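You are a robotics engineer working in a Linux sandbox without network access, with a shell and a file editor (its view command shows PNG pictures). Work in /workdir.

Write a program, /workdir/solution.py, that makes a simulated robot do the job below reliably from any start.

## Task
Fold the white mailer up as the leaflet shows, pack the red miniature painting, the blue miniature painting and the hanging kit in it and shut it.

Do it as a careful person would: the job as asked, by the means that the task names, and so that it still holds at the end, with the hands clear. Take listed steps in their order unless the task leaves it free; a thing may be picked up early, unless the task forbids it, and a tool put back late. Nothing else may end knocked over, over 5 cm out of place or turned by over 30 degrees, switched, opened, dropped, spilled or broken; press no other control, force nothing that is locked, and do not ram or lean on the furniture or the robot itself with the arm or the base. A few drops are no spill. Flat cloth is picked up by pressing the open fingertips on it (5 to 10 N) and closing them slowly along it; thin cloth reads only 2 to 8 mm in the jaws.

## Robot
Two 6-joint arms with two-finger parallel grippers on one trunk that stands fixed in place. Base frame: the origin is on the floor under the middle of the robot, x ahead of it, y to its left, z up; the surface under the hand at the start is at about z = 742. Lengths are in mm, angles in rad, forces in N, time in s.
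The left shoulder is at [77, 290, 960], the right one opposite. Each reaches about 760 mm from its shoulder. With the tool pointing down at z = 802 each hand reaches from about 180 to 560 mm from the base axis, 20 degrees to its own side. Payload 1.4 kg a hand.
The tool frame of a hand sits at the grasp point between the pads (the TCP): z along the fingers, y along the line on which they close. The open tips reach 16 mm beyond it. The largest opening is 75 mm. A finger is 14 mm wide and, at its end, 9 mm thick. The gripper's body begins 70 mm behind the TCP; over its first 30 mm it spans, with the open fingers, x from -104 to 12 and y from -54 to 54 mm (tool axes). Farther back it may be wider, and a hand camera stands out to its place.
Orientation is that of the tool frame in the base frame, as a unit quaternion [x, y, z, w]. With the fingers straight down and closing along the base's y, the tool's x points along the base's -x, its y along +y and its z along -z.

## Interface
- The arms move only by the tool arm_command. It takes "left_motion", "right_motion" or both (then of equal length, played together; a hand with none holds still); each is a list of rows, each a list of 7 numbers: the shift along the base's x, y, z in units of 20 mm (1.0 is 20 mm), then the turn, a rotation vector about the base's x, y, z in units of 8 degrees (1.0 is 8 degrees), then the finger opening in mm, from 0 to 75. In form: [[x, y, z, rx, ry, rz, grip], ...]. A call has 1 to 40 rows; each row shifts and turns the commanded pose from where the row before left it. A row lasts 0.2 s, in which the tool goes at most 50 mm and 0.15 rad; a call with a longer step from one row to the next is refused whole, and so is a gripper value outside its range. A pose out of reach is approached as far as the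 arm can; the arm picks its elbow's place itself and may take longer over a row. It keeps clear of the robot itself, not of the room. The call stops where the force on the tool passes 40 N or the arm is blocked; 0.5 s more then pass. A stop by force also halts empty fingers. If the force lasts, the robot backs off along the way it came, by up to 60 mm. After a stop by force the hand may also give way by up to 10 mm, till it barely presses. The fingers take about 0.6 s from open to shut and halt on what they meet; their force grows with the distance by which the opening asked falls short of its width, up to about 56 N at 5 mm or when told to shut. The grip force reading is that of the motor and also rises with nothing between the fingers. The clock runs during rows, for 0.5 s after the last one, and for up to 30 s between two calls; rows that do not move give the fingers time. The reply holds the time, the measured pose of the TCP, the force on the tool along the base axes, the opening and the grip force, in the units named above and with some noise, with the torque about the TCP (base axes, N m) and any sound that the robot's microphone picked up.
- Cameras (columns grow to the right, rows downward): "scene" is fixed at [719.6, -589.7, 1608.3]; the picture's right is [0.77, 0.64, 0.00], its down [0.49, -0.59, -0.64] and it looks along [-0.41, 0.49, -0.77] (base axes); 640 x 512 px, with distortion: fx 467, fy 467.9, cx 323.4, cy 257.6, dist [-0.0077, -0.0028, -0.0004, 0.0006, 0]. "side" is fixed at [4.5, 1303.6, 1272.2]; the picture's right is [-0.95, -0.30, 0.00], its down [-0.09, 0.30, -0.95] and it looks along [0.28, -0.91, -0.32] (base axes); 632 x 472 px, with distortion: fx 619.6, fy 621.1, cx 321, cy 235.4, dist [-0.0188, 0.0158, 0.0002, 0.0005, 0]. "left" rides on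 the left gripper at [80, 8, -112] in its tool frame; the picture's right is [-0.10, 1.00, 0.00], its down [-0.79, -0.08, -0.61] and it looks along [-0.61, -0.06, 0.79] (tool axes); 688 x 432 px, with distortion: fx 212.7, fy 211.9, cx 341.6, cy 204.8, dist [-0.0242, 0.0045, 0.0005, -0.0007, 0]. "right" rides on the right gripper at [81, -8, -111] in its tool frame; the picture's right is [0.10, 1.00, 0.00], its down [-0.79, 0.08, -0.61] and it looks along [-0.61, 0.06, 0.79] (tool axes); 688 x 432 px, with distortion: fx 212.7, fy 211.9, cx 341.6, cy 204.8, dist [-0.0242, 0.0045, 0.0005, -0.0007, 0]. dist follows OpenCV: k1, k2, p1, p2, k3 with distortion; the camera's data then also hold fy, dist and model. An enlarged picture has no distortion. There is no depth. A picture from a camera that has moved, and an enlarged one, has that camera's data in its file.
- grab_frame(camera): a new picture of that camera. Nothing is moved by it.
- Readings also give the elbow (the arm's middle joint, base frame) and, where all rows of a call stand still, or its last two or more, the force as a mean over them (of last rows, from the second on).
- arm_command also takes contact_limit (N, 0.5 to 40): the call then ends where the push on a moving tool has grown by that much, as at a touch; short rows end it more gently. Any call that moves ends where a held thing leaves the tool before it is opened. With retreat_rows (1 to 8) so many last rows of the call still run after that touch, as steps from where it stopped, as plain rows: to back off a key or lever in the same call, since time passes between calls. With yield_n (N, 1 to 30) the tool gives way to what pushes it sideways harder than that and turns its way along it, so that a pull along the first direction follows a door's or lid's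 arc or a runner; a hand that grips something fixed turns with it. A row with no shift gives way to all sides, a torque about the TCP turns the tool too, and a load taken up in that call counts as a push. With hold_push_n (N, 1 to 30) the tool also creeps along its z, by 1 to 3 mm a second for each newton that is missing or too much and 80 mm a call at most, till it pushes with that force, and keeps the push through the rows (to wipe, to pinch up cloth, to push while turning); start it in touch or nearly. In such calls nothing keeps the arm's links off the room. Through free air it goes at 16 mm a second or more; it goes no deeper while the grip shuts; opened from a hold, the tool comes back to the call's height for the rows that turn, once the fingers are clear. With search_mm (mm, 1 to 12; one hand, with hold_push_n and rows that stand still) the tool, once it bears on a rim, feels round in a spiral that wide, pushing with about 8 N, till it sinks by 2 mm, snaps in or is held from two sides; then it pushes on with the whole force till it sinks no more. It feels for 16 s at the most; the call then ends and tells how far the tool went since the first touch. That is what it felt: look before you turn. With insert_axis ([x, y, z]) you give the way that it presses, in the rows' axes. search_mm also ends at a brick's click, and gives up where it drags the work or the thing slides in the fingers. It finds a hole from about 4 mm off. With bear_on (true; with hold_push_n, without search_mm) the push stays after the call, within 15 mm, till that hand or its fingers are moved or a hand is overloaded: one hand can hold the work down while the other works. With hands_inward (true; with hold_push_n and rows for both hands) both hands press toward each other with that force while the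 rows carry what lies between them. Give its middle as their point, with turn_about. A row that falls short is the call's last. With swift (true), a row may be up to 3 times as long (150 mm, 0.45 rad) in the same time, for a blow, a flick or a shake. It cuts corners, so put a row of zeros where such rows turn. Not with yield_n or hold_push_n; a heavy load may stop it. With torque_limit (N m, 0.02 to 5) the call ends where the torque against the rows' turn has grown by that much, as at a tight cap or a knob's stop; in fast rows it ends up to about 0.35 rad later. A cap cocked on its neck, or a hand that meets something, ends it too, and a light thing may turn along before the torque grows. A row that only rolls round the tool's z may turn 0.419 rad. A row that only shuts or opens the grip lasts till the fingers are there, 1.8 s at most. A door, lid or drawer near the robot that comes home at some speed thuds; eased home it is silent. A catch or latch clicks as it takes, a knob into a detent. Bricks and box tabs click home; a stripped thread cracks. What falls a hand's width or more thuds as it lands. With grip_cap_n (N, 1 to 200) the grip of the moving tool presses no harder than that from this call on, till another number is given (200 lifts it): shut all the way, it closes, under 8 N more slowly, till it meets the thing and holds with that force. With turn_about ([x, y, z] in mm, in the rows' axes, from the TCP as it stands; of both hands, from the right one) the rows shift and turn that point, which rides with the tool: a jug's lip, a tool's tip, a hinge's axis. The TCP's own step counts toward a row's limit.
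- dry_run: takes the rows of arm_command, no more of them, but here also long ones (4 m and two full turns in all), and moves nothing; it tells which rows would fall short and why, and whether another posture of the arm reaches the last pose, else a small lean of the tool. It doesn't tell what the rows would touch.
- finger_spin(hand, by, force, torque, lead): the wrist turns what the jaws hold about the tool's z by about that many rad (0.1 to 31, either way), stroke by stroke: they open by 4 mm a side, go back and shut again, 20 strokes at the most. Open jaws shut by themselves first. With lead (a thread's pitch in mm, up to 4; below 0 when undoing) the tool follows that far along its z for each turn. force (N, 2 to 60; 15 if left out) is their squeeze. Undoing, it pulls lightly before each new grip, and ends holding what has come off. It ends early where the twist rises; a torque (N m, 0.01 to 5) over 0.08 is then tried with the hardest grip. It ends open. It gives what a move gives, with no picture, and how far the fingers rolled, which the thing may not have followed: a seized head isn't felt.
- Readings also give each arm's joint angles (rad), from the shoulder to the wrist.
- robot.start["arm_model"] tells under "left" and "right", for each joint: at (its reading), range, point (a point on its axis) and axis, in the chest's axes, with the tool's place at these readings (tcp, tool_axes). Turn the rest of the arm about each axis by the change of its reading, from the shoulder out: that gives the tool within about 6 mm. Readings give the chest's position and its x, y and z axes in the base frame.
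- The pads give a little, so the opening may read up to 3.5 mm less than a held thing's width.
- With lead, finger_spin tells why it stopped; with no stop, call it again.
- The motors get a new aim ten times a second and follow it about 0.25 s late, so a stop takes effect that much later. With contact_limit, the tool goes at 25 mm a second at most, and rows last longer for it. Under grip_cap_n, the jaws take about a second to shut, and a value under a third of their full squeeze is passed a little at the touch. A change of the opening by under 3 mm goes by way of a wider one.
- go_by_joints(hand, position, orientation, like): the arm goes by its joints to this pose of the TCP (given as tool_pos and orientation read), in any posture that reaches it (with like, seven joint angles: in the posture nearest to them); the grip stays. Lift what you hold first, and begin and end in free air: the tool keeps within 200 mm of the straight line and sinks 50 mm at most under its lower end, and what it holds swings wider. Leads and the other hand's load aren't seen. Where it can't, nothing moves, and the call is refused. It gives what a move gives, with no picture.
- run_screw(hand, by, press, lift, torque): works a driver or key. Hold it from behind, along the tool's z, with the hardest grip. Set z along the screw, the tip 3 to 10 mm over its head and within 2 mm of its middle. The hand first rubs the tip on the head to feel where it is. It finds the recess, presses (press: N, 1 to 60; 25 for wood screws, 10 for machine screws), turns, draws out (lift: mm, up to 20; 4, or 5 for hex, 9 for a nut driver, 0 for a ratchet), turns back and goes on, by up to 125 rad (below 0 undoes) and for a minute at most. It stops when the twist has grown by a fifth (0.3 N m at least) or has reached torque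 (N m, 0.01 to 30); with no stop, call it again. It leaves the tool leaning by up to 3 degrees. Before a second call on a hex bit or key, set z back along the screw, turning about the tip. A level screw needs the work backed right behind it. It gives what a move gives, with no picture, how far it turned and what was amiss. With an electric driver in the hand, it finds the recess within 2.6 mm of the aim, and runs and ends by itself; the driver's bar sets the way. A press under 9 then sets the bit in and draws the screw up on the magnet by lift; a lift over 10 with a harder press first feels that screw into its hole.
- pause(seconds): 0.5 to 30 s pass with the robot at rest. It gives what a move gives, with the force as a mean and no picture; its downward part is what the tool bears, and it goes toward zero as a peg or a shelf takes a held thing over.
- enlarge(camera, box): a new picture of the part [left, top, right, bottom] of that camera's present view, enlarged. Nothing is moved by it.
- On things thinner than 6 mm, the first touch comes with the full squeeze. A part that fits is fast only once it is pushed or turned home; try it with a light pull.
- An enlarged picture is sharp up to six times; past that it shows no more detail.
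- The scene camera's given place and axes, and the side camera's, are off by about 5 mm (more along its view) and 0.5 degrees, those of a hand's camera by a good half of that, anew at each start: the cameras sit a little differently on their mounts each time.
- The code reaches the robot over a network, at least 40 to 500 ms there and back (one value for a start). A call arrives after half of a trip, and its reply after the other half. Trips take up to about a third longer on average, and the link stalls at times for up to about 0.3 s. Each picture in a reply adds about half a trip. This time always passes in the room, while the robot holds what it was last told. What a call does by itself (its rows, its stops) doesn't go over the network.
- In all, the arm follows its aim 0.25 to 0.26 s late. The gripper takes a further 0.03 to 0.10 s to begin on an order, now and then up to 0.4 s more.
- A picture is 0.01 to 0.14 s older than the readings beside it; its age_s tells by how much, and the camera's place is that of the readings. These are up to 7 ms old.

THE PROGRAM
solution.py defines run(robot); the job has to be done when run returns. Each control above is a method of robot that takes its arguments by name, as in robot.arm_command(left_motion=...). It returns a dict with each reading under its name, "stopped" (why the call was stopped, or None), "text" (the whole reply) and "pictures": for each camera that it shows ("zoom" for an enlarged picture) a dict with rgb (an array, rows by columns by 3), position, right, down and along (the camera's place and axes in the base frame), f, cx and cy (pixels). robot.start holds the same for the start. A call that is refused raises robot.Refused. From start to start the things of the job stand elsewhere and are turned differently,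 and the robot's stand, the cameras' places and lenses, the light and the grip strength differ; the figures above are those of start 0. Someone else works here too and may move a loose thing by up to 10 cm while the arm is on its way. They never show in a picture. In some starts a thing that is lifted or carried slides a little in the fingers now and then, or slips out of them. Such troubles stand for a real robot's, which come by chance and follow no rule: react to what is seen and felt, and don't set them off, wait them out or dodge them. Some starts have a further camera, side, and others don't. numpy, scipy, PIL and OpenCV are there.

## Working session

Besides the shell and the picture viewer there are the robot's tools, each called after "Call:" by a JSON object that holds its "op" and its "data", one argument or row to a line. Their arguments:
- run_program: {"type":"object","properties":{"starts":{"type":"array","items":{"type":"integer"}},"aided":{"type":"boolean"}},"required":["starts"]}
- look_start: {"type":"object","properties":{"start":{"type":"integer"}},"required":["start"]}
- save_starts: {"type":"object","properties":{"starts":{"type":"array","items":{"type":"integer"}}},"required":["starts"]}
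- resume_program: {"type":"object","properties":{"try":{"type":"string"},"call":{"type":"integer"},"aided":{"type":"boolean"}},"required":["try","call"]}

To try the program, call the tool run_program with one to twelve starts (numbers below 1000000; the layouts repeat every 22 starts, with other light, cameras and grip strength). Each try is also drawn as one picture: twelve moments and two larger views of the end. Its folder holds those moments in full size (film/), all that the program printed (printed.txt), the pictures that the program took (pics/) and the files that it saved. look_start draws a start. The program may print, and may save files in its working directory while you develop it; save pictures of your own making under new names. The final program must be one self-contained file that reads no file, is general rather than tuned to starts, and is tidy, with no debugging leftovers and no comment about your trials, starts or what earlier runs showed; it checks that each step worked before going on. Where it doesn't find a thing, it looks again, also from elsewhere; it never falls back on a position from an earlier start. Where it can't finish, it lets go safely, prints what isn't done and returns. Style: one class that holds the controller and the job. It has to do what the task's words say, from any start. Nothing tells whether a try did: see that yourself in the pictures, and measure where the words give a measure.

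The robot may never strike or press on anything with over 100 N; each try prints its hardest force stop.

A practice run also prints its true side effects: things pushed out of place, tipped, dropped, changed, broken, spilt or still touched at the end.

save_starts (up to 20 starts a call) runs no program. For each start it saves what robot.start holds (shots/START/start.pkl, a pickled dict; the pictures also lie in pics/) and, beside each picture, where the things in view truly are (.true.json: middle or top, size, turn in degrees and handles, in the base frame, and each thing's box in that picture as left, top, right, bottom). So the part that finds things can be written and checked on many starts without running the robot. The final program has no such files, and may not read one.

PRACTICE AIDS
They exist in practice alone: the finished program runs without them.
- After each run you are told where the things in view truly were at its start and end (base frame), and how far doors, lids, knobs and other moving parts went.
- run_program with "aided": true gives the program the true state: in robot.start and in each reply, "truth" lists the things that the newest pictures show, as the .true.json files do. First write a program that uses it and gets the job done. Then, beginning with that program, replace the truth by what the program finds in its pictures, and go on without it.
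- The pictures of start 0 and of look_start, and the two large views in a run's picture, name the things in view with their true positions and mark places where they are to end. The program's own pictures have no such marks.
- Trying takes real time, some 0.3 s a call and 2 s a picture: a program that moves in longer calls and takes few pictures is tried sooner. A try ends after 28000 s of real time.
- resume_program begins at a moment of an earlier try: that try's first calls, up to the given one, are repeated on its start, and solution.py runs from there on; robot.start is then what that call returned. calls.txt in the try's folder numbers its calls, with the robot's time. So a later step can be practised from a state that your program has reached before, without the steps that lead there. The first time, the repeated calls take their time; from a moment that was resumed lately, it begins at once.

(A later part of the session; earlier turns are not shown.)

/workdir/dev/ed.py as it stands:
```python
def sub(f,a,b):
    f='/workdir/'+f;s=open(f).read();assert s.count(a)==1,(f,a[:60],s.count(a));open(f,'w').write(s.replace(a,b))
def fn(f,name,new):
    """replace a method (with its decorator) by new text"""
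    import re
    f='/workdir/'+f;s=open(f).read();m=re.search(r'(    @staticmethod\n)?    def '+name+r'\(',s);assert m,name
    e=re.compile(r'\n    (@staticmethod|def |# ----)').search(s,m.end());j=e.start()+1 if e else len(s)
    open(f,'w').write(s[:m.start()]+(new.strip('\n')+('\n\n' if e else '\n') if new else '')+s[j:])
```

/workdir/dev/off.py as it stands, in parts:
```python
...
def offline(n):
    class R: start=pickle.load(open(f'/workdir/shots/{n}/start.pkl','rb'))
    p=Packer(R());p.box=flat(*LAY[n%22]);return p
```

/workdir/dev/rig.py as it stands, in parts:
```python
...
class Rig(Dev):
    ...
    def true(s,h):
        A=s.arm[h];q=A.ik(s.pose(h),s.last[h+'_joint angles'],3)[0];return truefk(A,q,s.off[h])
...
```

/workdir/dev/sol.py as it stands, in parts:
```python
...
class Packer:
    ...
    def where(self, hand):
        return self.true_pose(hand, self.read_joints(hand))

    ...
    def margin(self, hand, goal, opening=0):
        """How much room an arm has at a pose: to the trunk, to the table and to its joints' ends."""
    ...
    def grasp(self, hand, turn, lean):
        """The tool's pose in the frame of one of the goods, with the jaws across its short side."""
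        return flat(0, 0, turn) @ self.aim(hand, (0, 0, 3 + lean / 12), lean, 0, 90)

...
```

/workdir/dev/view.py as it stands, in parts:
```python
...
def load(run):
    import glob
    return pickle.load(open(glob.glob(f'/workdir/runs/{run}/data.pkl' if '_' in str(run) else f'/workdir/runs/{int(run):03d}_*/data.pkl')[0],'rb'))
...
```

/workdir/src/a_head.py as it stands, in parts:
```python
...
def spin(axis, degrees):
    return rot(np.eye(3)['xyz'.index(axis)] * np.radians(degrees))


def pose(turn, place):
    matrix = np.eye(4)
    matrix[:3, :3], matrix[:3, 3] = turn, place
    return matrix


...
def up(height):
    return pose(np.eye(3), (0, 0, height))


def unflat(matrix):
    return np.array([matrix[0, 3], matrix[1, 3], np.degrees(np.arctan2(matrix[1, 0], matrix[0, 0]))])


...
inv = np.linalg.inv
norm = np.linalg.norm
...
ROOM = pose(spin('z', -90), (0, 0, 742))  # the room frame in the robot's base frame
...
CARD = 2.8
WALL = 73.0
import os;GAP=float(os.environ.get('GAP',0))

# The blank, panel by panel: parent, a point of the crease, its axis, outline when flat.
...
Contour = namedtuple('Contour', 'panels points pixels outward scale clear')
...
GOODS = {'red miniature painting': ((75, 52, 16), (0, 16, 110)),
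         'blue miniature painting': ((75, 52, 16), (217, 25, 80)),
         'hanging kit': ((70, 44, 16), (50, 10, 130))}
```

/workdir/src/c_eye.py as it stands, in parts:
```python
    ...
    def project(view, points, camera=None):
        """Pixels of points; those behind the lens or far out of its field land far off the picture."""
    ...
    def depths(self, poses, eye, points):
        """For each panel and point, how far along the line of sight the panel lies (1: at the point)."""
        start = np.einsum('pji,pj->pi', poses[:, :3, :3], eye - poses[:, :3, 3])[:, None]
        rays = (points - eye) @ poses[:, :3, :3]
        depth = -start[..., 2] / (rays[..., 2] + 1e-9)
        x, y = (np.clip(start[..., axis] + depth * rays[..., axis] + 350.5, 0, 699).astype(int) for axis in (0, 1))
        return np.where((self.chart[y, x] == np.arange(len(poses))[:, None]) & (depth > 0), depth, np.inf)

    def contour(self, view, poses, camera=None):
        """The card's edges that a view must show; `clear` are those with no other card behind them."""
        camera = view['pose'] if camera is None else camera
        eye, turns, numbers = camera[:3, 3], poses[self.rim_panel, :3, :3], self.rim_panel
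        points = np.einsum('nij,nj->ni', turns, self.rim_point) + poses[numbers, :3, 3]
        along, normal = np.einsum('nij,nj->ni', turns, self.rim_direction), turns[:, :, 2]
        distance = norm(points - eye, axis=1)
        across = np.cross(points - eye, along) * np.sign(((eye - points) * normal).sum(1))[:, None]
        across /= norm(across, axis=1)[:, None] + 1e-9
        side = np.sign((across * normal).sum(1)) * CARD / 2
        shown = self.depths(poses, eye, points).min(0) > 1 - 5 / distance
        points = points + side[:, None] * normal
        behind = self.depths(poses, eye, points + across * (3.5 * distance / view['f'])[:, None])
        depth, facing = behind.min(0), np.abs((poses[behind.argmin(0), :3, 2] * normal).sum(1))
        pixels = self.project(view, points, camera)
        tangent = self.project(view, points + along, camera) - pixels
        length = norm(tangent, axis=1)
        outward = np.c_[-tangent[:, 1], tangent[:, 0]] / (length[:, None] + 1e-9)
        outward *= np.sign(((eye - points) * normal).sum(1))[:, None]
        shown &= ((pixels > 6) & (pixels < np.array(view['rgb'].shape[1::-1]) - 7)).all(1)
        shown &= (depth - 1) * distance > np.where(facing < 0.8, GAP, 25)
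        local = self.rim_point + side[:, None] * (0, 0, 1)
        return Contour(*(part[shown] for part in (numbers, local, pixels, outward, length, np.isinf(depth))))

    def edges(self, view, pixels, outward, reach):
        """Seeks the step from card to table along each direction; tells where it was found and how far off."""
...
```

```bash
cd /workdir; cat src/e_goods.py src/f_lid.py src/g_job.py; cat dev/h.py; cat solution.py; cat dev/ed.py dev/mk.py
```

```text
    # ------------------------------------------------------------ handling the goods

    def grasp(self, hand, turn, lean):
        """The tool's pose in the frame of one of the goods, with the jaws across its short side."""
        return flat(0, 0, turn) @ self.aim(hand, (0, 0, 3 + lean / 12), lean, 0, 90)

    def best_grasp(self, hand, places, leans):
        """The grasp that leaves the arm most room at these places; of equal ones, that with the first lean."""
        grasps = [self.grasp(hand, turn, lean) for lean in leans for turn in (0, 180)]
        return max(grasps, key=lambda grasp: min(15, *(self.margin(hand, up(height) @ place @ grasp, 75)
                                                       for place in places for height in (0, 90))))

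    def seek(self, names):
        """Finds goods on the table, from more and more viewpoints."""
        missing = list(names)
        for stand in (None, ((400, 380, 230), -10, 0, 0), ((200, 380, 230), 10, 15, 45), ((420, 330, 200), 0, -15, 90)):
            if stand:
                self.travel({hand: (self.aim(hand, *stand), 75) for hand in HANDS})
            views = [self.picture(camera) for camera in (*HANDS, 'scene')]
            for name in missing[:]:
                fits = [fit for fit in (self.spot(view, name) for view in views) if fit and fit[1] < 6]
                if fits:
                    self.goods[name] = min(fits, key=lambda fit: fit[1])[0]
                    missing.remove(name)
            if not missing:
                return
        raise Failure(f'the {missing[0]} is not to be seen')

    def pick(self, name, leans):
        """Picks up one of the goods; tells which hand has it, and the tool's pose in its frame."""
        for _ in range(6):
            place = self.goods[name]
            hand = 'left' if place[0, 3] < self.box[0, 3] else 'right'
            grasp = self.best_grasp(hand, [place], leans)
            self.travel({hand: (up(90) @ place @ grasp, 75)})
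            fit = self.spot(self.picture(hand), name)
            if not fit or fit[1] > 4:
                self.travel({hand: self.rest_pose(hand)})
                self.seek([name])
                continue
            x, y, turn = unflat(inv(place) @ fit[0])
            self.goods[name] = place @ flat(x, y, wrap(turn, 180))
            self.note('spotted', name, unflat(fit[0]), fit[1])
            goal = self.goods[name] @ grasp
            if np.hypot(x, y) > 25 or abs(wrap(turn, 180)) > 25:
                continue
            self.move({hand: up(30) @ goal}, settle=1)
            self.move({hand: goal}, step=12)
            self.jaws(hand, 0, 25)
            self.move({hand: up(20) @ goal}, step=12)
            if self.holds(hand, name):
                return hand, grasp
            self.move({hand: [goal, (goal, 75), (goal, 75), (goal, 75), up(95) @ goal]}, step=15)
        raise Failure(f'the {name} could not be picked up')

    def holds(self, hand, name):
        return abs(self.reading[f'{hand}_width'] + 1.5 - GOODS[name][0][1]) < 5

    def parking(self, hand, name, grasp):
        """The tool's pose for laying one of the goods on a free part of the table, well to the side."""
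        others = np.array([place[:2, 3] for other, place in self.goods.items() if other != name])
        card = np.concatenate([points[:, :2] for points, _ in self.card({}).values()])
        choices = []
        for spot in itertools.product((-400, -460, -520, -580) if hand == 'left' else (535, 580), range(320, 521, 50)):
            free = min(15, norm(others - spot, axis=1).min() - 105, norm(card - spot, axis=1).min() - 80)
            for turn in (0, 180):
                goal = up(1) @ flat(*spot, turn - SIGN[hand] * 70) @ grasp
                choices.append((min(free, self.margin(hand, goal, 75), self.margin(hand, up(90) @ goal, 75)), goal))
        return max(choices, key=lambda choice: choice[0])[1]

    def clear_table(self):
        """Puts aside those goods that lie where the mailer is going to be turned and folded."""
        for _ in range(7):
            self.seek(GOODS)
            near = [name for name, place in self.goods.items() if -340 < place[0, 3] < 500]
            if not near:
                return
            hand, grasp = self.pick(near[0], (0, 12, -12))
            goal = self.parking(hand, near[0], grasp)
            self.move({hand: up(30) @ self.where(hand)})
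            self.travel({hand: up(50) @ goal})
            self.move({hand: goal}, step=15)
            self.jaws(hand, 75)
            self.move({hand: up(90) @ goal})
            self.travel({hand: self.rest_pose(hand)})
        raise Failure('the table could not be cleared for folding')

    def pack(self, name, layer):
        """Lays one of the goods on the pile in the middle of the mailer."""
        hand, grasp = self.pick(name, (18, 12, 24))
        goal = max((pose(spin('x', 7) @ spin('z', turn), (SIGN[hand] * 4, 11, 3)) @ grasp for turn in (0, 180)),
                   key=lambda goal: SIGN[hand] * goal[0, 0])
        self.travel({hand: pose(np.eye(3), (SIGN[hand] * 230, -10, 25)) @ goal}, self.box)
        self.move({hand: [pose(np.eye(3), (SIGN[hand] * x, y, 92)) @ goal for x, y in ((180, -10), (0, 0))]}, self.box, settle=1)
        self.note('above')
        goal = up(CARD + 16 * layer) @ goal
        self.move({hand: [up(10) @ goal, up(-2) @ goal]}, self.box, step=12)
        self.note('laid')
        self.jaws(hand, self.reading[f'{hand}_width'] + 9)
        self.move({hand: [up(92 - 16 * layer) @ goal]}, self.box, step=20)
        self.move({hand: [pose(np.eye(3), (SIGN[hand] * 200, -10, 100 - 16 * layer)) @ goal]}, self.box, step=40)
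        self.note('packed')


    # ------------------------------------------------------------ shutting

    def astride(self, hand, name, bend, x, y, lean):
        """The pose with an upright panel between the jaws and the fingertips at a point of the flat blank."""
        motion = self.panel_poses({**self.bend, **bend})[name]
        return motion @ pose(spin('x', -90), (0, y, 0)) @ self.aim(hand, (x, 0, 0), lean, 0, 90)

    def crease_wing(self, hand):
        """Breaks the wing's crease by turning it in the jaws."""
        def at(angle, back=0):
            return self.astride(hand, f'{hand} wing', {f'{hand} wing': angle}, 112, 186, 55) @ up(-back)

        self.travel({hand: (at(0, 75), 60)}, self.box)
        self.move({hand: at(0)}, self.box, settle=1)
        self.jaws(hand, 0, 20)
        self.move({hand: [at(25), at(52), at(52), at(24)]}, self.box, turn=.1)
        self.move({hand: [(at(24), 60), at(24), at(24), at(24, 75)]}, self.box, grip_cap_n=200)
        self.bend[f'{hand} wing'] = 20
        self.note('wing creased')

    def fold_wing(self, hand):
        """Swings the wing round with the near finger of the open jaws, then squeezes it against the lid."""
        def at(angle, force, off=0, x=131):
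            return self.on_panel(hand, 'right wing', {'right wing': angle}, x, 186, off, force, 58, 0, 90, 75, -1)

        def around(x, y, opening):
            return flat(0, y) @ self.astride(hand, 'lid', {}, x, 186, 58), opening

        if self.bend[f'{hand} wing'] < 12:
            self.crease_wing(hand)
        start = self.bend[f'{hand} wing']
        self.travel({hand: at(start, 0, 18, 190)}, self.box)
        self.move({hand: at(start, 0, 18)}, self.box, settle=1)
        self.move({hand: [at(start, 0)] + [at(*stop) for stop in ((45, 1.8), (75, 2.7), (105, 3.4), (135, 4))
                                           if stop[0] > start]}, self.box, step=12)
        self.note('wing swept')
        self.move({hand: [around(46, 0, opening) for opening in (60, 40, 20)]}, self.box, step=8)
        width = self.jaws(hand, 0, 15)
        self.call('pause', seconds=4)
        self.note('wing over')
        self.move({hand: [around(46, 0, 75)] * 4 + [around(46, -25, 75), around(80, -25, 75), around(170, -25, 75)]},
                  self.box, grip_cap_n=200)
        self.note('wing set')

    def crease_flap(self, hand):
        """Breaks the flap's crease by turning it in the jaws."""
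        def at(angle, back=0, lid=0):
            return self.astride(hand, 'flap', {'flap': angle, 'lid': lid}, 48, 268, 42) @ up(-back)

        self.travel({hand: (at(0, 70), 60)}, self.box)
        self.move({hand: at(0)}, self.box, settle=1)
        self.jaws(hand, 0, 20)
        self.move({hand: [at(angle, 0, lid) for angle, lid in ((20, 0), (40, -3), (65, -6), (91, -10))]}, self.box, turn=.1)
        self.note('flap over')
        self.call('pause', seconds=30)
        self.note('flap over')
        self.move({hand: [at(52), (at(52), 60), at(52), at(52), at(52, 70)]}, self.box, grip_cap_n=200)
        self.note('flap set')

    def corner(self, lid, flap, near, far, gaps=(0, 0), forces=(0, 0), lean=45, x=5):
        """A stop with the left jaws astride the flap's crease: one fingertip on the flap, the other on the lid."""
        poses = self.panel_poses({**self.bend, 'back': 90, 'lid': lid, 'flap': flap})
        first, second = (carry(poses[name], (0, 240.5 + along, -CARD / 2 - gap))
                         for name, along, gap in zip(('flap', 'lid'), (near, -far), gaps))
        chord, push = second - first, forces[0] * poses['flap'][:3, 2] + forces[1] * poses['lid'][:3, 2]
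        frame = pose(spin('x', np.degrees(np.arctan2(chord[2], chord[1]))), (first + second) / 2)
        opening = min(75, norm(chord))
        goal = frame @ self.aim('left', (x, (opening - norm(chord)) / 2, 0), lean, 0, 90, 0, 6)
        return Stop(goal, opening, push, opening / 2 * (forces[1] - forces[0]) / (sum(forces) + 0.01))

    def shut(self):
        """The left jaws take the lid and its flap down by their corner; the right fingers back the mailer."""
        def on_flap(lid, flap, along, force, lean, pitch, opening, off=0, x=5):
            return self.on_panel('left', 'flap', {'back': 90, 'lid': lid, 'flap': flap}, x, 240.5 + along, off, force,
                                 lean, pitch, 90, opening, -1)

        def on_lid(lid, force, pitch, opening, y=200):
            return self.on_panel('left', 'lid', {'back': 90, 'lid': lid}, 5, y, 0, force, 35, pitch, 90, opening, 1)

        def backing(x, off):
            return self.touch('right', np.array([x, 58 + off, 22]), np.array([0, 1, 0]), 0, 58, -10)

        self.travel({'right': backing(130, 20), 'left': on_flap(-6, 50, 46, 0, 48, -3, 75, 20, 110)}, self.box)
        self.move({'right': backing(10, 14), 'left': on_flap(-6, 50, 46, 0, 48, -3, 75, 20)}, self.box)
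        self.move({'right': backing(10, 2)}, self.box, step=6, settle=1)
        self.note('backed')
        for stop in ((-6, 53, 46, 0, 48, -3, 75), (1, 63, 46, 1.4, 48, -3, 75), (6, 76, 46, 2.6, 48, -3, 75),
                     (6, 90, 45, 3.8, 46, -3, 75), (3, 104, 44, 4.6, 45, -3, 75)):
            self.move({'left': on_flap(*stop)}, self.box, step=10, turn=.08)
            self.note(f'lid {stop[0]}')
        for stop in ((5, 120, 50, 32, (0, 5), (5.5, 0)), (22, 128, 49, 38, (0, 0), (6, 4.5)), (38, 128, 47, 43, (0, 0), (6, 4)), (52, 128, 43, 45, (0, 0), (6, 4.5)),
                     (64, 126, 37, 45, (0, 0), (6, 5))):
            self.move({'left': self.corner(*stop)}, self.box, step=10, turn=.08)
            self.note(f'lid {stop[0]}')
        for stop in ((69, 4, 20, 60), (79, 4, 8, 75), (91, 10, 4, 75)):
            self.move({'left': on_lid(*stop)}, self.box, step=10, turn=.08)
            self.note(f'lid {stop[0]}')
        self.call('pause', seconds=5)
        self.move({'right': [backing(10, 15), backing(130, 25)],
                   'left': [on_lid(91, 0, 4, 75), up(60) @ on_lid(91, 0, 4, 75).pose]}, self.box, step=15)
        self.note('shut')

    def slide(self, hand, goal):
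        """Takes the mailer, held by its front wall, to another place."""
        self.move({hand: [up(2) @ self.on_wall(hand, 87)]})
        self.box = goal
        self.move({hand: [up(2) @ self.on_wall(hand, 87)] * 2 + [Stop(self.on_wall(hand, 87), None, (0, 0, -8))]}, step=15)

    # ------------------------------------------------------------ the job

    def steps(self):
        def ready():
            self.calibrate()
            self.sync()
            self.look()
            self.clear_table()

        def front():
            self.raise_front()
            self.look()

        def station():
            self.drag((150, 420, 90), ('right', 30, 0))

        def walls():
            self.fold_back()
            self.fold_front()
            self.look()

        def standard():
            self.drag((0, 388, 0), ('right', 0, 180), ['right'])
            self.release_front('right', 0, 180, 0)
            self.look()

        def right_end():
            self.fold_end('right')
            self.look()

        def left_end():
            self.fold_end('left')
            self.look()

        def packed():
            self.seek(GOODS)
            for layer, name in enumerate(GOODS):
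                self.pack(name, layer)
                self.look()

        def right_wing():
            self.grab_front('left')
            self.slide('left', flat(0, 350))
            self.fold_wing('right')
            self.let_go('left')
            self.look()

        def creased():
            self.grab_front('right')
            self.fold_wing('left')
            self.crease_flap('left')
            self.let_go('right')
            self.look()

        def shut():
            self.shut()
            self.look()

        return [ready, front, station, walls, standard, right_end, left_end, packed, right_wing, creased, shut]
import sys,os,glob,pickle,subprocess
sys.path.insert(0,'/workdir/dev')
from sol import *
np.set_printoptions(precision=1,suppress=True,linewidth=170)
NAMES={'front wall':'front','back wall':'back','lid flap':'flap','tuck flap':'flap','lid':'lid'}
def pname(n):
    n=n.replace('white mailer','').strip()
    return NAMES.get(n,n.replace('outer wall','outer').replace('inner wall','inner').replace('wall top','top').replace('lid wing','wing'))
def sh(n): return {'front':'F','back':'B','lid':'L','flap':'T'}.get(n,''.join(w[0] for w in n.split()))
def room(t): return inv(ROOM)@pose(spin('z',t['yaw']),[*t['centre'][:2],742])
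class Dev(Packer):
    clicks=0
    KEEP=('robot','out','pics','marks')
    def __init__(s,robot,resume=None):
        s.out=open('log.txt','w',buffering=1);sys.stdout=s.out;s.pics=[];s.marks={}
        if resume:
            run,name=resume;f=glob.glob(f'/workdir/runs/{run:03d}_*/marks.pkl' if isinstance(run,int) else f'/workdir/runs/{run}*/marks.pkl')[0]
            s.marks=pickle.load(open(f,'rb'));s.__dict__.update(pickle.loads(s.marks[name]));s.robot=robot
            if not isinstance(s.adrift,set): s.adrift=set(HANDS)
            old=dict(s.reading);s.reading.update({k:v for k,v in robot.start.items() if k!='pictures'})
            print('resumed',name,s.n,[norm(np.subtract(old[h+'_tool_pos'],s.reading[h+'_tool_pos'])).round(1) for h in HANDS])
            s.marks={k:v for k,v in s.marks.items() if pickle.loads(v)['n']<=s.n}
        else:
            super().__init__(robot);s.cams=list(robot.start['pictures']);s.n=0;s.tb=None;s.tang={}
    def rebase(s,n):
        s.n=n;s.adrift=set(HANDS);s.grip={h:75 for h in HANDS};s.command={h:s.read_pose(h) for h in HANDS};s.look()
    def mark(s,name):
        s.marks[name]=pickle.dumps({k:v for k,v in s.__dict__.items() if k not in s.KEEP});print(f'== {name} call {s.n} t={s.reading["time"]}')
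        pickle.dump(s.marks,open('marks.pkl','wb'))
    def call(s,control,**a):
        r=super().call(control,**a);s.n+=1;s.last=r if control!='grab_frame' else None
        extra=[l for l in r.get('text','').split('\n') if any(w in l for w in('sound','short by','hear','click','thud'))]
        if r.get('stopped') or extra: print('   !!',s.n,r.get('stopped'),extra)
        if r.get('truth'):
            t=r['truth'];s.seen={pname(x['name']):x['now'] for x in t if 'now' in x};s.tang.update(s.seen)
            for x in t:
                if x['name']=='white mailer': s.tb=room(x);s.tilt=x['tilt']
            s.things={x['name']:x for x in t}
        return r
    def picture(s,camera,tag=''):
        v=super().picture(camera)
        s.pics.append(dict({k:x for k,x in v.items() if k!='colour'},tag=tag or getattr(s,'tag',''),tb=s.tb,tang=dict(s.tang),seen=getattr(s,'seen',{}),things=getattr(s,'things',{}),box=s.box,bend=dict(s.bend),hands={h:(s.where(h),s.reading[h+'_width']) for h in HANDS}))
        return v
    def note(s,*w):
        if len(w)==1 and isinstance(w[0],str):
            if getattr(s,'REP',1): s.rep(w[0])
            return s.see(w[0],**getattr(s,'K',dict(X=(0,0,60),size=560)))
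        if len(w)==2 and isinstance(w[1],str) and w[1] in HANDS: return s.rep(w[0],[w[1]])
        print('  ',*[round(x,2) if isinstance(x,float) else x for x in w])
    def zoom(s,cam='scene',X=(40,0,50),size=400,tag=''):
        if not hasattr(s,'fixed'): s.fixed={}
        if cam not in s.fixed: s.fixed[cam]={k:x for k,x in Packer.picture(s,cam).items() if k not in('colour',)}
        p=s.fixed[cam];X=carry(s.box,X);u=s.project(p,X);w=size*p['f']/norm(X-p['pose'][:3,3])/2
        H,W=p['rgb'].shape[:2];h=w*H/W;u=np.clip(u,[w,h],[W-w,H-h])
        r=s.call('enlarge',camera=cam,box=[int(b) for b in(u[0]-w,u[1]-h,u[0]+w,u[1]+h)])
        s.pics.append(dict(rgb=list(r['pictures'].values())[0]['rgb'],tag=tag,camera=cam+'z'));s.tr(tag)
    def close_up(s,cam,tag):
        if not hasattr(s,'fixed'): s.fixed={}
        if cam not in s.fixed: s.fixed[cam]={k:x for k,x in Packer.picture(s,cam).items() if k not in('colour',)}
        p=s.fixed[cam];X=carry(s.box,(0,50,40));u=s.project(p,X);w=680*p['f']/norm(X-p['pose'][:3,3])/2
        H,W=p['rgb'].shape[:2];h=w*H/W;u=np.clip(u,[w,h],[W-w,H-h])
        r=s.call('enlarge',camera=cam,box=[int(b) for b in(u[0]-w,u[1]-h,u[0]+w,u[1]+h)])
        v=dict(list(r['pictures'].values())[0],camera=cam)
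        v['pose']=inv(ROOM)@pose(Rotation.from_matrix(np.array([v['right'],v['down'],v['along']]).T).as_matrix(),v['position'])
        s.pics.append(dict(v,tag=tag,tb=s.tb,tang=dict(s.tang),seen=getattr(s,'seen',{}),things=getattr(s,'things',{}),box=s.box,bend=dict(s.bend)))
    def tr(s,tag=''):
        if s.tb is None: return
        print(f'    #{len(s.pics)-1} {tag}',*[f'{sh(k)}={v:.0f}'+('' if k in s.seen else '?') for k,v in s.tang.items() if abs(v)>=1],'| dM',unflat(inv(s.box)@getattr(s,'gauge',np.eye(4))@s.tb),f'tilt{s.tilt}' if s.tilt else '')
    def see(s,tag='',cam='side',**k):
        if cam=='side' and 'side' not in getattr(s,'cams',['side']): cam='scene'
        if getattr(s,'BLIND',0) and tag!='look': return s.tr(tag)
        old=dict(s.tang)
        if cam in('side','scene'):
            s.zoom(cam,tag=tag,**k);ch={sh(k):(old[k],v) for k,v in s.tang.items() if abs(v-old.get(k,v))>4}
            if ch: print('STALE',ch)
        else: s.picture(cam,tag);s.tr(tag)
    def rep(s,tag='',hands=HANDS):
        o=[]
        for h in hands:
            P=inv(s.box)@s.where(h);R=(ROOM@s.box)[:3,:3].T
            o.append(f"{h[0]}:{carry(P,(0,0,16))} l{np.degrees(np.arctan2(-SIGN[h]*P[0,2],-P[2,2])):.0f} p{np.degrees(np.arcsin(P[1,2])):.0f} F{R@np.array(s.reading[h+'_ft_force'])} w{s.reading[h+'_width']}")
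        print(f"[{s.reading['time']:.0f}] {tag}",*o)
    def sync(s,cam='scene'):
        if not hasattr(s,'gauge'): s.gauge=s.box@inv(s.tb);return
        s.box=s.gauge@s.tb;s.box=flat(*unflat(s.box))
    def look(s,hands=HANDS):
        s.rest(hands);s.nl=getattr(s,'nl',0)+1
        if getattr(s,'DATA',0):
            for c in HANDS: s.picture(c,f'L{s.nl} '+('look' if c in hands else 'hold'))
            s.close_up('scene',f'L{s.nl} zoom');s.tr('look')
        else: s.see('look',size=560)
        s.sync();s.bend.update({k:v for k,v in s.tang.items() if k in s.bend})
    def save(s):
        pickle.dump(dict(pics=s.pics,gauge=getattr(s,'gauge',None),errors=s.errors),open('data.pkl','wb'));s.out.flush()
def main(robot,job,resume=None,cls=Dev):
    d=cls(robot,resume)
    try: job(d)
    except Exception:
        import traceback;traceback.print_exc(file=d.out)
    finally: d.save()
def whole(d,first=None,last=None):
    S=d.steps();N=[f.__name__ for f in S]
    for f in S[N.index(first) if first else 0:N.index(last)+1 if last else None]:
        f();d.mark(f.__name__)
        need={'front':{'front':35},'walls':{'front':75,'back':72},'right_end':{'right outer':84,'right inner':75,'right top':75},'left_end':{'left outer':84,'left inner':75,'left top':75},'right_wing':{'right wing':80},'creased':{'left wing':80,'flap':40}}.get(f.__name__,{})
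        if not getattr(d,'DRY',0) and any(d.tang.get(k,0)<v for k,v in need.items()): print('ABORT',f.__name__);return
import sys; sys.path.insert(0,'/workdir/dev')
from h import *
def run(robot): main(robot,job)
def job(d):
    d.DATA=1;d.K=dict(X=(0,0,50),size=480)
    whole(d)
def sub(f,a,b):
    f='/workdir/'+f;s=open(f).read();assert s.count(a)==1,(f,a[:60],s.count(a));open(f,'w').write(s.replace(a,b))
def fn(f,name,new):
    """replace a method (with its decorator) by new text"""
    import re
    f='/workdir/'+f;s=open(f).read();m=re.search(r'(    @staticmethod\n)?    def '+name+r'\(',s);assert m,name
    e=re.compile(r'\n    (@staticmethod|def |# ----)').search(s,m.end());j=e.start()+1 if e else len(s)
    open(f,'w').write(s[:m.start()]+(new.strip('\n')+('\n\n' if e else '\n') if new else '')+s[j:])
import glob
src=''.join(open(f).read() for f in sorted(glob.glob('/workdir/src/*.py')))
open('/workdir/dev/sol.py','w').write(src)
```

```bash
cd /workdir/dev; cat ev.py; cat vis.py; cat off.py; cat dry.py; cat lg.py
```

```text
from vis import *
P=offline(0);mode=sys.argv[2];hold='h' in mode;E=[];A={};prev=None;last=None;T=0
for run,k,V,true,ang in looks(sys.argv[1]):
    if run!=last: prev=dict.fromkeys(PANELS,0.);last=run
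    names=[n for n in PANELS if abs(ang[n]-prev[n])>5 and not(n.endswith('ear') and ang[n.split()[0]+' outer']>30)]
    guess={n:(round(a/10)*10 if n in names else a) for n,a in ang.items()} if 'e' in mode else {n:prev[n] if n in names else ang[n] for n in PANELS}
    for n in names:
        if n.endswith(('outer','top','inner','back','lid')) or n=='front' and ang[n]>70: guess[n]=round(ang[n]/10)*10
    W=[P.prepare(v) for v in V if hold or 'look' in v['tag']];P.box=V[-1]['box'];t=time.time();prev=ang
    e0=unflat(inv(true)@P.box)
    if norm(e0)>80: continue
    sc,found,box,bend=P.fit_mailer(W,names,guess);T+=time.time()-t
    e=unflat(inv(true)@box);E.append(e)
    for n in set(names+['back']*(ang['back']>20)): A.setdefault(n.split()[-1],[]).append(bend[n]-ang[n])
    bad=[f'{sh(n)}{ang[n]:.0f}:{bend[n]-ang[n]:+.0f}' for n in PANELS if abs(bend[n]-ang[n])>(2.5 if n=='back' else 8)]
    if bad or max(abs(e))>2.6 or 'v' in mode: print(run,k,len(W),f'ev {sc:.0f}/{P.evidence(W,true,ang):.0f} n{found}',e0.round().astype(int),e,*bad,flush=True)
E=np.array(E);print('mean',E.mean(0),'median',np.median(np.abs(E),0),'90%',np.percentile(np.abs(E),90,0),f'{T/len(E):.1f}s')
print({k:f'{np.median(v):+.1f}/{np.percentile(np.abs(v),90):.1f}' for k,v in A.items()})
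from view import *
from off import *
from h import sh
import glob,time
def looks(pat):
    for f in sorted(glob.glob(f'/workdir/runs/{pat}/data.pkl')):
        D=pickle.load(open(f,'rb'));G={}
        for p in D['pics']:
            if p['tag'].startswith('L') and p['camera'] in HANDS: G.setdefault(int(p['tag'].split()[0][1:]),[]).append(p)
        for k,V in G.items():
            for v in V: v['colour']=v['rgb'].astype(np.float32)
            t=V[-1];true=flat(*unflat(D['gauge']@t['tb']));ang={n:t['tang'].get(n,0.) for n in PANELS}
            yield f.split('/')[3],k,V,true,ang
def draw(P,v,box,bend,z=2):
    im=cv2.resize(v['rgb'],None,fx=z,fy=z,interpolation=cv2.INTER_CUBIC);c=P.contour(v,P.placed(box,bend))
    for u,o,cl in zip(c.pixels,c.outward,c.clear):
        a=((u+.5)*z-.5).round().astype(int);cv2.line(im,tuple(a),tuple((a+o*3).round().astype(int)),(255,0,0) if cl else (0,0,255),1)
    lo=np.maximum(0,c.pixels.min(0)*z-20).astype(int);hi=(c.pixels.max(0)*z+20).astype(int)
    return im[lo[1]:hi[1],lo[0]:hi[0]]
def tile(ims,name='/tmp/v.png',W=1500):
    S=np.zeros((2400,W,3),np.uint8);x=y=h=0
    for im in ims:
        im=im[:,:W]
        if x+im.shape[1]>W: x,y,h=0,y+h+4,0
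        S[y:y+im.shape[0],x:x+im.shape[1]]=im;x+=im.shape[1]+4;h=max(h,im.shape[0])
    cv2.imwrite(name,S[:y+h,:,::-1])
if __name__=='__main__':
    P=offline(0);ims=[]
    for run,k,V,true,ang in looks(sys.argv[1]):
        if str(k) in sys.argv[2].split(','): ims+=[draw(P,v,true,ang,3 if 'look' in v['tag'] else 1) for v in V]
    tile(ims)
import sys; sys.path.insert(0,'/workdir/dev')
from sol import *
import pickle
np.set_printoptions(precision=1,suppress=True,linewidth=170)
LAY=dict(enumerate([(20,410,-65),(-16,373,-11),(37,421,39),(122,451,98),(7,469,1),(175,412,73),(86,425,3),(31,417,-56),(-11,463,-49),(39,394,-8),(-164,415,-41),(-12,418,-14),(36,367,144),(42,454,-50),(-118,402,82),(68,415,22),(49,402,-45),(-80,456,61),(-9,413,5),(56,489,-34),(53,463,-29),(56,391,14)]))
def offline(n):
    class R: start=pickle.load(open(f'/workdir/shots/{n}/start.pkl','rb'))
    p=Packer(R());p.box=flat(*LAY[n%22]);return p
"""offline check of solution.py's job"""
import sys; sys.path.insert(0,'/workdir/dev'); sys.path.insert(0,'/workdir')
import h,os
from h import *
from pl import pdist
os.makedirs('/tmp/dry',exist_ok=True);os.chdir('/tmp/dry')
class R:
    start={}
def dry(cls):
  class Dry(cls):
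    def __init__(s,robot,resume=None):
        out=sys.stdout;super().__init__(robot,resume);sys.stdout=s.out=out;s.T=0
    def play(s,stops,step=30,turn=.13,**o):
        rows={k:[r for r,_ in s.rows(k,p,step,turn)] for k,p in stops.items()};worst={}
        n=max(map(len,rows.values()));s.T+=n*.2+.9
        for i in range(n):
            for k,p in rows.items():
                if i<len(p):
                    r=p[i];tw,sf=np.radians(r[3:6])*8@ROOM[:3,:3],20*np.array(r[:3])@ROOM[:3,:3]
                    s.command[k]=pose(rot(tw)@s.command[k][:3,:3],s.command[k][:3,3]+sf);s.grip[k]=r[6]
            if i%2 and i<n-1: continue
            H={k:s.hull(k,s.command[k],s.grip[k]) for k in HANDS};c={}
            for k in rows:
                if H[k] is None: c[k+' ik']=-99
                else:
                    c[k+' slab']=s.trunk_gap(H[k])-18
                    c[k+' leaflet']=min((np.hypot(np.maximum(0,p[:,0]+130),np.maximum(0,585+np.maximum(p[:,2],0)*.2-p[:,1]))-r).min() for p,r in H[k].values())-10
            if all(H.values()): c['arms']=s.gap(*H.values())-45
            for k,v in c.items():
                if v<worst.get(k,(0,))[0]: worst[k]=(round(v),f'{i+1}/{n}')
        if worst:
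            import traceback;print('  DRY',[f'{f.name}:{f.lineno}' for f in traceback.extract_stack() if f.name not in('<module>','main','play','move','run')][-3:],worst)
        for k in rows:
            P=ROOM@s.command[k];s.reading[k+'_tool_pos']=P[:3,3];s.reading[k+'_orientation']=Rotation.from_matrix(P[:3,:3]).as_quat()
            q=np.zeros(7);q[JOINTS]=s.inverse(k,s.command[k])[0];s.reading[k+'_joint angles']=q;s.reading[k+'_width']=max(2.6,s.grip[k])
        return True
    def call(s,*a,**k): return {'text':'','stopped':None}
    def see(s,*a,**k): pass
    rep=tr=sync=mark=save=picture=note=see
    def look(s,hands=HANDS): s.rest(hands)
  return Dry
import solution
def main(robot,job,resume=None,cls=Dev):
    d=dry(cls)(robot,resume);d.DRY=True
    job(d);print('dry ok, seconds',round(d.T))
if __name__=='__main__':
    solution.main=main;solution.run(R())
"""lg.py run[_startN] [from-tag] [to-tag] [hand l|r|b|n] [angles,comma]: compact log"""
import sys,re,glob
a=sys.argv[1:]+['']*5
for f in sorted(glob.glob(f'/workdir/runs/{a[0]}{"" if "start" in a[0] else "_*"}/log.txt'),key=lambda f:int(re.search(r'start(\d+)',f)[1])):
    print('#####',f.split('/')[3]);on=not a[1];prev={};pend='';hand=a[3] or 'n';want=a[4].split(',') if a[4] else None
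    for l in open(f):
        l=l.rstrip()
        if l.startswith('=='):
            if on: print(l)
            if a[2] and l.startswith('== '+a[2]+' call'): break
            if a[1] and l.startswith('== '+a[1]+' call'): on=True
            continue
        if l.startswith('['):
            m=re.search(r' l:(.*) r:(.*)',l);pend=''
            if m and hand!='n': pend=re.sub(r'\s+',' ',(' l:'+m[1] if hand in 'lb' else '')+(' r:'+m[2] if hand in 'rb' else '')).replace('[ ','[')
            continue
        m=re.match(r'\s+#(\d+) (.*?) ?((?:[a-zA-Z]+=-?\d+\?? )*)\| dM \[(.*?)\] ?(.*)',l)
        if m:
            now={k:v for k,v in re.findall(r'([a-zA-Z]+)=(-?\d+)',m[3])}
            ch=[f'{k}={now.get(k,0)}' for k in {**prev,**now} if (k in want if want else abs(int(now.get(k,0))-int(prev.get(k,0)))>1)]
            prev={k:(v if abs(int(v)-int(prev.get(k,0)))>1 else prev.get(k,0)) for k,v in now.items()}
            d=[round(float(x)) for x in m[4].split()]
            if on: print(f'#{m[1]} {m[2]}',*ch,*([f'd{d}'.replace(' ','')] if max(map(abs,d))>1 else []),m[5],pend)
            pend='';continue
        if on and not l.startswith(('  File','    ','Traceback')) or on and '!!' in l: print(re.sub(r'\s+',' ',l)[:170])
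```

```bash
cd /workdir/dev; export OMP_NUM_THREADS=1 OPENBLAS_NUM_THREADS=1
python3 - <<'E'
from ed import *
sub('src/a_head.py',"import os;GAP=float(os.environ.get('GAP',0))\n","import os;EO=float(os.environ.get('EO',0));NF=float(os.environ.get('NF',0))\n")
sub('src/c_eye.py',"np.where(facing < 0.8, GAP, 25)","np.where(facing < 0.8, 1, 25)\n        shown &= np.abs(((eye - points) * normal).sum(1)) > EO * distance")
sub('src/c_eye.py',"        shown = self.depths(poses, eye, points).min(0)","        side = side * (1 - NF) + NF * np.sign(((eye - points) * normal).sum(1)) * CARD / 2\n        shown = self.depths(poses, eye, points).min(0)")
E
python3 mk.py
(EO=0 python3 ev.py '087_*' e | tail -2; EO=.15 python3 ev.py '087_*' e | tail -2) > /tmp/a.txt &
(NF=1 python3 ev.py '087_*' e | tail -2; NF=1 EO=.15 python3 ev.py '087_*' e | tail -2) > /tmp/b.txt; wait; cat /tmp/a.txt /tmp/b.txt
```

```text
mean [-0.3  0.4  0.1] median [0.7 0.6 0.3] 90% [1.9 1.8 0.8] 2.1s
{'front': '+0.6/1.7', 'ear': '-0.8/3.5', 'back': '+0.8/1.6', 'inner': '+4.5/12.7', 'top': '+2.2/20.1', 'outer': '-0.6/3.6', 'wing': '+0.8/3.2', 'flap': '+2.7/12.6', 'lid': '-1.4/2.6'}
mean [-0.3  0.1  0.1] median [0.8 0.6 0.3] 90% [1.9 1.5 0.8] 1.9s
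{'front': '+0.7/2.4', 'ear': '-0.8/3.9', 'back': '+0.7/1.3', 'inner': '+3.9/22.8', 'top': '+2.2/18.3', 'outer': '-0.6/2.6', 'wing': '+0.6/2.8', 'flap': '+70.1/74.7', 'lid': '+0.2/6.1'}
mean [-0.3  0.1  0.1] median [1.  0.7 0.3] 90% [2.4 2.1 0.7] 2.1s
{'front': '+1.3/2.2', 'ear': '+0.3/4.4', 'back': '+0.3/1.1', 'inner': '+11.6/28.4', 'top': '-9.3/18.9', 'outer': '-3.6/4.0', 'wing': '-0.0/1.7', 'flap': '+1.6/47.0', 'lid': '-0.7/3.9'}
mean [-0.3 -0.3  0. ] median [0.9 0.5 0.3] 90% [2.4 1.7 0.7] 1.8s
{'front': '+1.3/2.3', 'ear': '+0.4/4.5', 'back': '+0.2/0.9', 'inner': '+6.1/16.2', 'outer': '-3.6/3.7', 'top': '-0.9/13.9', 'wing': '-0.4/2.0', 'flap': '+70.1/75.2', 'lid': '-1.2/2.1'}
```

```bash
cd /workdir/dev; export OMP_NUM_THREADS=1 OPENBLAS_NUM_THREADS=1
python3 - <<'E'
from ed import *
sub('src/a_head.py',"import os;EO=float(os.environ.get('EO',0));NF=float(os.environ.get('NF',0))\n","")
fn('src/c_eye.py','contour','''
    def contour(self, view, poses, camera=None):
        """The card's edges that a view must show; `clear` are those of broad faces with no other card behind them."""
        camera = view['pose'] if camera is None else camera
        eye, turns, numbers = camera[:3, 3], poses[self.rim_panel, :3, :3], self.rim_panel
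        points = np.einsum('nij,nj->ni', turns, self.rim_point) + poses[numbers, :3, 3]
        along, normal = np.einsum('nij,nj->ni', turns, self.rim_direction), turns[:, :, 2]
        distance, height = norm(points - eye, axis=1), ((eye - points) * normal).sum(1)
        across = np.cross(points - eye, along) * np.sign(height)[:, None]
        across /= norm(across, axis=1)[:, None] + 1e-9
        side = np.sign((across * normal).sum(1))[:, None] * CARD / 2
        shown = self.depths(poses, eye, points).min(0) > 1 - 5 / distance
        points = points + side * normal
        behind = self.depths(poses, eye, points + across * (3.5 * distance / view['f'])[:, None])
        depth, facing = behind.min(0), np.abs((poses[behind.argmin(0), :3, 2] * normal).sum(1))
        pixels = self.project(view, points, camera)
        tangent = self.project(view, points + along, camera) - pixels
        length = norm(tangent, axis=1)
        outward = np.c_[-tangent[:, 1], tangent[:, 0]] * (np.sign(height) / (length + 1e-9))[:, None]
        shown &= ((pixels > 6) & (pixels < np.array(view['rgb'].shape[1::-1]) - 7)).all(1)
        shown &= (depth - 1) * distance > np.where(facing < 0.8, 1, 25)
        parts = (numbers, self.rim_point + side * (0, 0, 1), pixels, outward, length,
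                 np.isinf(depth) & (np.abs(height) > 0.15 * distance))
        return Contour(*(part[shown] for part in parts))
''')
E
python3 mk.py; python3 ev.py '087_*' e | tail -32 > /tmp/a.txt &
cat > t35.py <<'E'
from off import *
import json,glob
for n in range(22):
    P=offline(n);f=f'/workdir/shots/{n}/pics/'
    T={}
    for g in glob.glob(f+'*.true.json'):
        j=json.load(open(g));j=j['things'] if isinstance(j,dict) and 'things' in j else j
        for t in j: T[t['name']]=t
    o=[]
    for name in GOODS:
        t=T[name];pl=inv(ROOM)@pose(spin('z',t['yaw']),[*t['centre'][:2],742])
        hand='left' if pl[0,3]<0 else 'right'
        def m(g): return min(P.margin(hand,pl@g@up(-h),75) for h in (0,70))
        r=[max(m(P.grasp(hand,t,l)) for t in (0,180)) for l in (0,18,-18,35,-35)]
        o.append(f'{unflat(pl).round().astype(int)} '+''.join('+' if x>5 else '.' for x in r))
    print(n,*o,sep=' | ')
E
python3 t35.py; wait; cat /tmp/a.txt
```

```text
0 | [-303  297  -35] +++.+ | [-187  364  -84] +++.. | [393 272 -84] ..+.+
1 | [-446  353 -176] +++++ | [-308  550   30] +++++ | [234 497 -42] ++.+.
2 | [-449  351 -117] +++++ | [-265  391   35] +++++ | [292 412 -26] +++++
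3 | [-376  491  168] +++++ | [-279  365   90] +++.. | [240 276 171] +++++
4 | [-238  316  -43] +++.+ | [ -93  259 -123] ..+.. | [ 373  468 -142] ++.+.
5 | [-268  326   71] +++.. | [-276  497  138] ++.+. | [471 364 125] +++++
6 | [-335  455  155] +++++ | [-282  335   89] +++.. | [ 191  248 -159] +++.+
7 | [-403  297   47] +++++ | [-242  377  108] ++++. | [261 242 148] +.+.+
8 | [-188  361  -66] +++.. | [-344  414 -102] ++++. | [268 412 -85] ++++.
9 | [-309  301  -39] +++.+ | [-248  515 -153] ++.++ | [ 480  322 -106] +++..
10 | [-385  348  -72] +++.. | [-307  232    4] +++.+ | [131 310 -28] ++++.
11 | [-312  507  -44] ++.+. | [-193  572   73] .+.+. | [290 402 -96] ++++.
12 | [-253  363 -174] +++++ | [-287  252   41] +.+.+ | [293 329 -39] +++++
13 | [-194  376  -41] +++++ | [-354  357  156] +++++ | [231 377  40] +++++
14 | [-322  232  142] ..+.+ | [-458  287  -97] +++++ | [ 91 536 -17] .+.+.
15 | [-156  463  -11] +++++ | [-258  424  165] +++++ | [463 485  54] ++.+.
16 | [-318  449   57] ++.+. | [-251  315   92] +++.. | [348 384 171] +++++
17 | [-419  352  -47] ++++. | [-361  466   71] ++.+. | [335 458 134] ++++.
18 | [-377  258 -125] +++.+ | [-258  290 -108] +.+.+ | [422 423  10] +++++
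19 | [-184  448 -115] ++.+. | [-294  528   98] ++.+. | [ 381  430 -168] +++++
20 | [-219  303 -162] +++++ | [-378  277  169] +++++ | [371 255  53] ..+.+
21 | [-245  299   17] +++++ | [-195  521   93] ++.+. | [ 405  399 -137] ++++.
087_start13 10 2 ev 761/706 n401 [ 1 -1  0] [-2.5  0.8  0.3] rt94:-25
087_start13 12 1 ev 260/220 n184 [-16 -20   3] [ 1.1  0.2 -0.3] B85:+3
087_start7 11 1 ev 458/360 n227 [-3 -3  0] [-2.4 -2.7 -0.3]
087_start7 19 2 ev 942/930 n378 [ 4  8 -2] [-1.1 -1.4 -1.3] T84:+46
087_start8 3 2 ev 637/553 n492 [2 1 0] [-0.  -2.8 -0.8]
087_start8 10 2 ev 889/835 n391 [1 0 0] [-2.7 -0.3 -0.1] rt93:-20 ri86:+24
087_start9 10 2 ev 798/741 n364 [ 0 -1  1] [-3.1  0.2  0.6] rt90:-20 ri89:-11
087_start9 17 2 ev 793/808 n270 [ 7  3 -1] [-1.5  3.3  1.9]
mean [-0.3  0.1  0.1] median [0.7 0.6 0.3] 90% [1.9 1.5 0.8] 2.3s
{'front': '+0.7/2.4', 'ear': '-0.9/3.5', 'back': '+0.7/1.3', 'top': '+1.1/20.3', 'outer': '-0.6/3.6', 'inner': '+4.5/12.6', 'wing': '+0.9/2.8', 'flap': '+3.8/13.7', 'lid': '+0.7/1.1'}
```

```bash
cd /workdir/dev; cat > t36.py <<'E'
import glob,pickle,numpy as np,re
seen=set()
for f in sorted(glob.glob('/workdir/runs/*/data.pkl'))[::-1]:
    st=re.search(r'start(\d+)',f)[1]
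    try: D=pickle.load(open(f,'rb'))
    except Exception: continue
    if not isinstance(D,dict): continue
    P=[p for p in D['pics'] if isinstance(p,dict) and p.get('things') and 'hands' in p]
    if len(P)<20 or st in seen or 'resumed' in open(f.replace('data.pkl','log.txt')).read(): continue
    seen.add(st);last={};o=[]
    for i,p in enumerate(P[:45]):
        for k,t in p['things'].items():
            if 'centre' not in t or k.startswith('white mailer ') : continue
            c=np.array(t['centre'][:2])
            if k in last and np.linalg.norm(c-last[k])>8: o.append(f"{i}:{k.split()[0]} {np.linalg.norm(c-last[k]):.0f}")
            last[k]=c
    print(f.split('/')[3],o[:9])
E
python3 t36.py; ls /workdir/runs | tail -12; du -sh /workdir/runs; df -h /workdir | tail -1
```

```text
087_start9 ['25:red 92', '29:blue 164', '34:hanging 51', '39:white 113', '43:white 149']
087_start8 ['25:red 270', '29:hanging 279', '34:white 166', '38:white 149']
087_start7 ['25:blue 178', '29:hanging 285', '34:white 121', '38:white 151', '44:white 11']
087_start5 ['25:red 120', '29:blue 107', '33:hanging 96', '36:white 20']
087_start3 ['25:blue 149', '29:hanging 283', '34:white 17', '36:white 149', '42:white 14']
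087_start13 ['25:red 226', '29:hanging 309', '34:white 115', '38:white 152', '44:white 32']
087_start11 ['25:red 213']
087_start0 ['25:red 105', '29:blue 246', '33:hanging 150', '38:white 120', '42:white 151']
084_start40 ['27:blue 197', '31:hanging 168', '38:white 189', '38:red 37', '38:blue 140', '42:white 14', '42:red 94', '42:blue 169']
084_start34 ['27:red 159', '31:blue 247', '35:hanging 237', '42:white 115']
084_start32 ['27:blue 268', '31:hanging 394', '38:white 307']
084_start28 ['27:red 94', '32:red 215', '36:blue 180', '40:hanging 352']
084_start26 ['27:white 20', '27:red 143', '27:blue 9', '27:leaflet 55', '31:white 15', '31:blue 420', '31:leaflet 58', '34:white 9', '34:leaflet 18']
084_start24 ['27:blue 273', '31:hanging 252', '38:white 105', '42:white 147']
084_start23 ['27:blue 90', '29:blue 327', '33:hanging 351']
084_start22 ['27:red 106', '31:blue 247', '36:hanging 152', '43:white 122']
081_start6 ['27:red 76', '29:red 170', '33:blue 182', '37:hanging 362']
081_start2 ['27:blue 162', '35:hanging 239', '42:white 102']
081_start19 ['27:red 225', '32:blue 264', '36:hanging 177', '43:white 130']
081_start14 ['27:red 255', '31:hanging 476', '38:white 263', '38:red 309', '42:white 145', '42:red 193']
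081_start12 ['27:red 156']
081_start10 ['27:blue 230', '31:hanging 397', '34:white 19']
045_start16 ['23:red 120', '27:blue 218', '31:hanging 194']
032_start18 []
031_start1 []
084_start34
084_start40
085_start23
086_start24
087_start0
087_start11
087_start13
087_start3
087_start5
087_start7
087_start8
087_start9
6.1G	/workdir/runs
/dev/vda        252G  7.8G   74G  10% /
```

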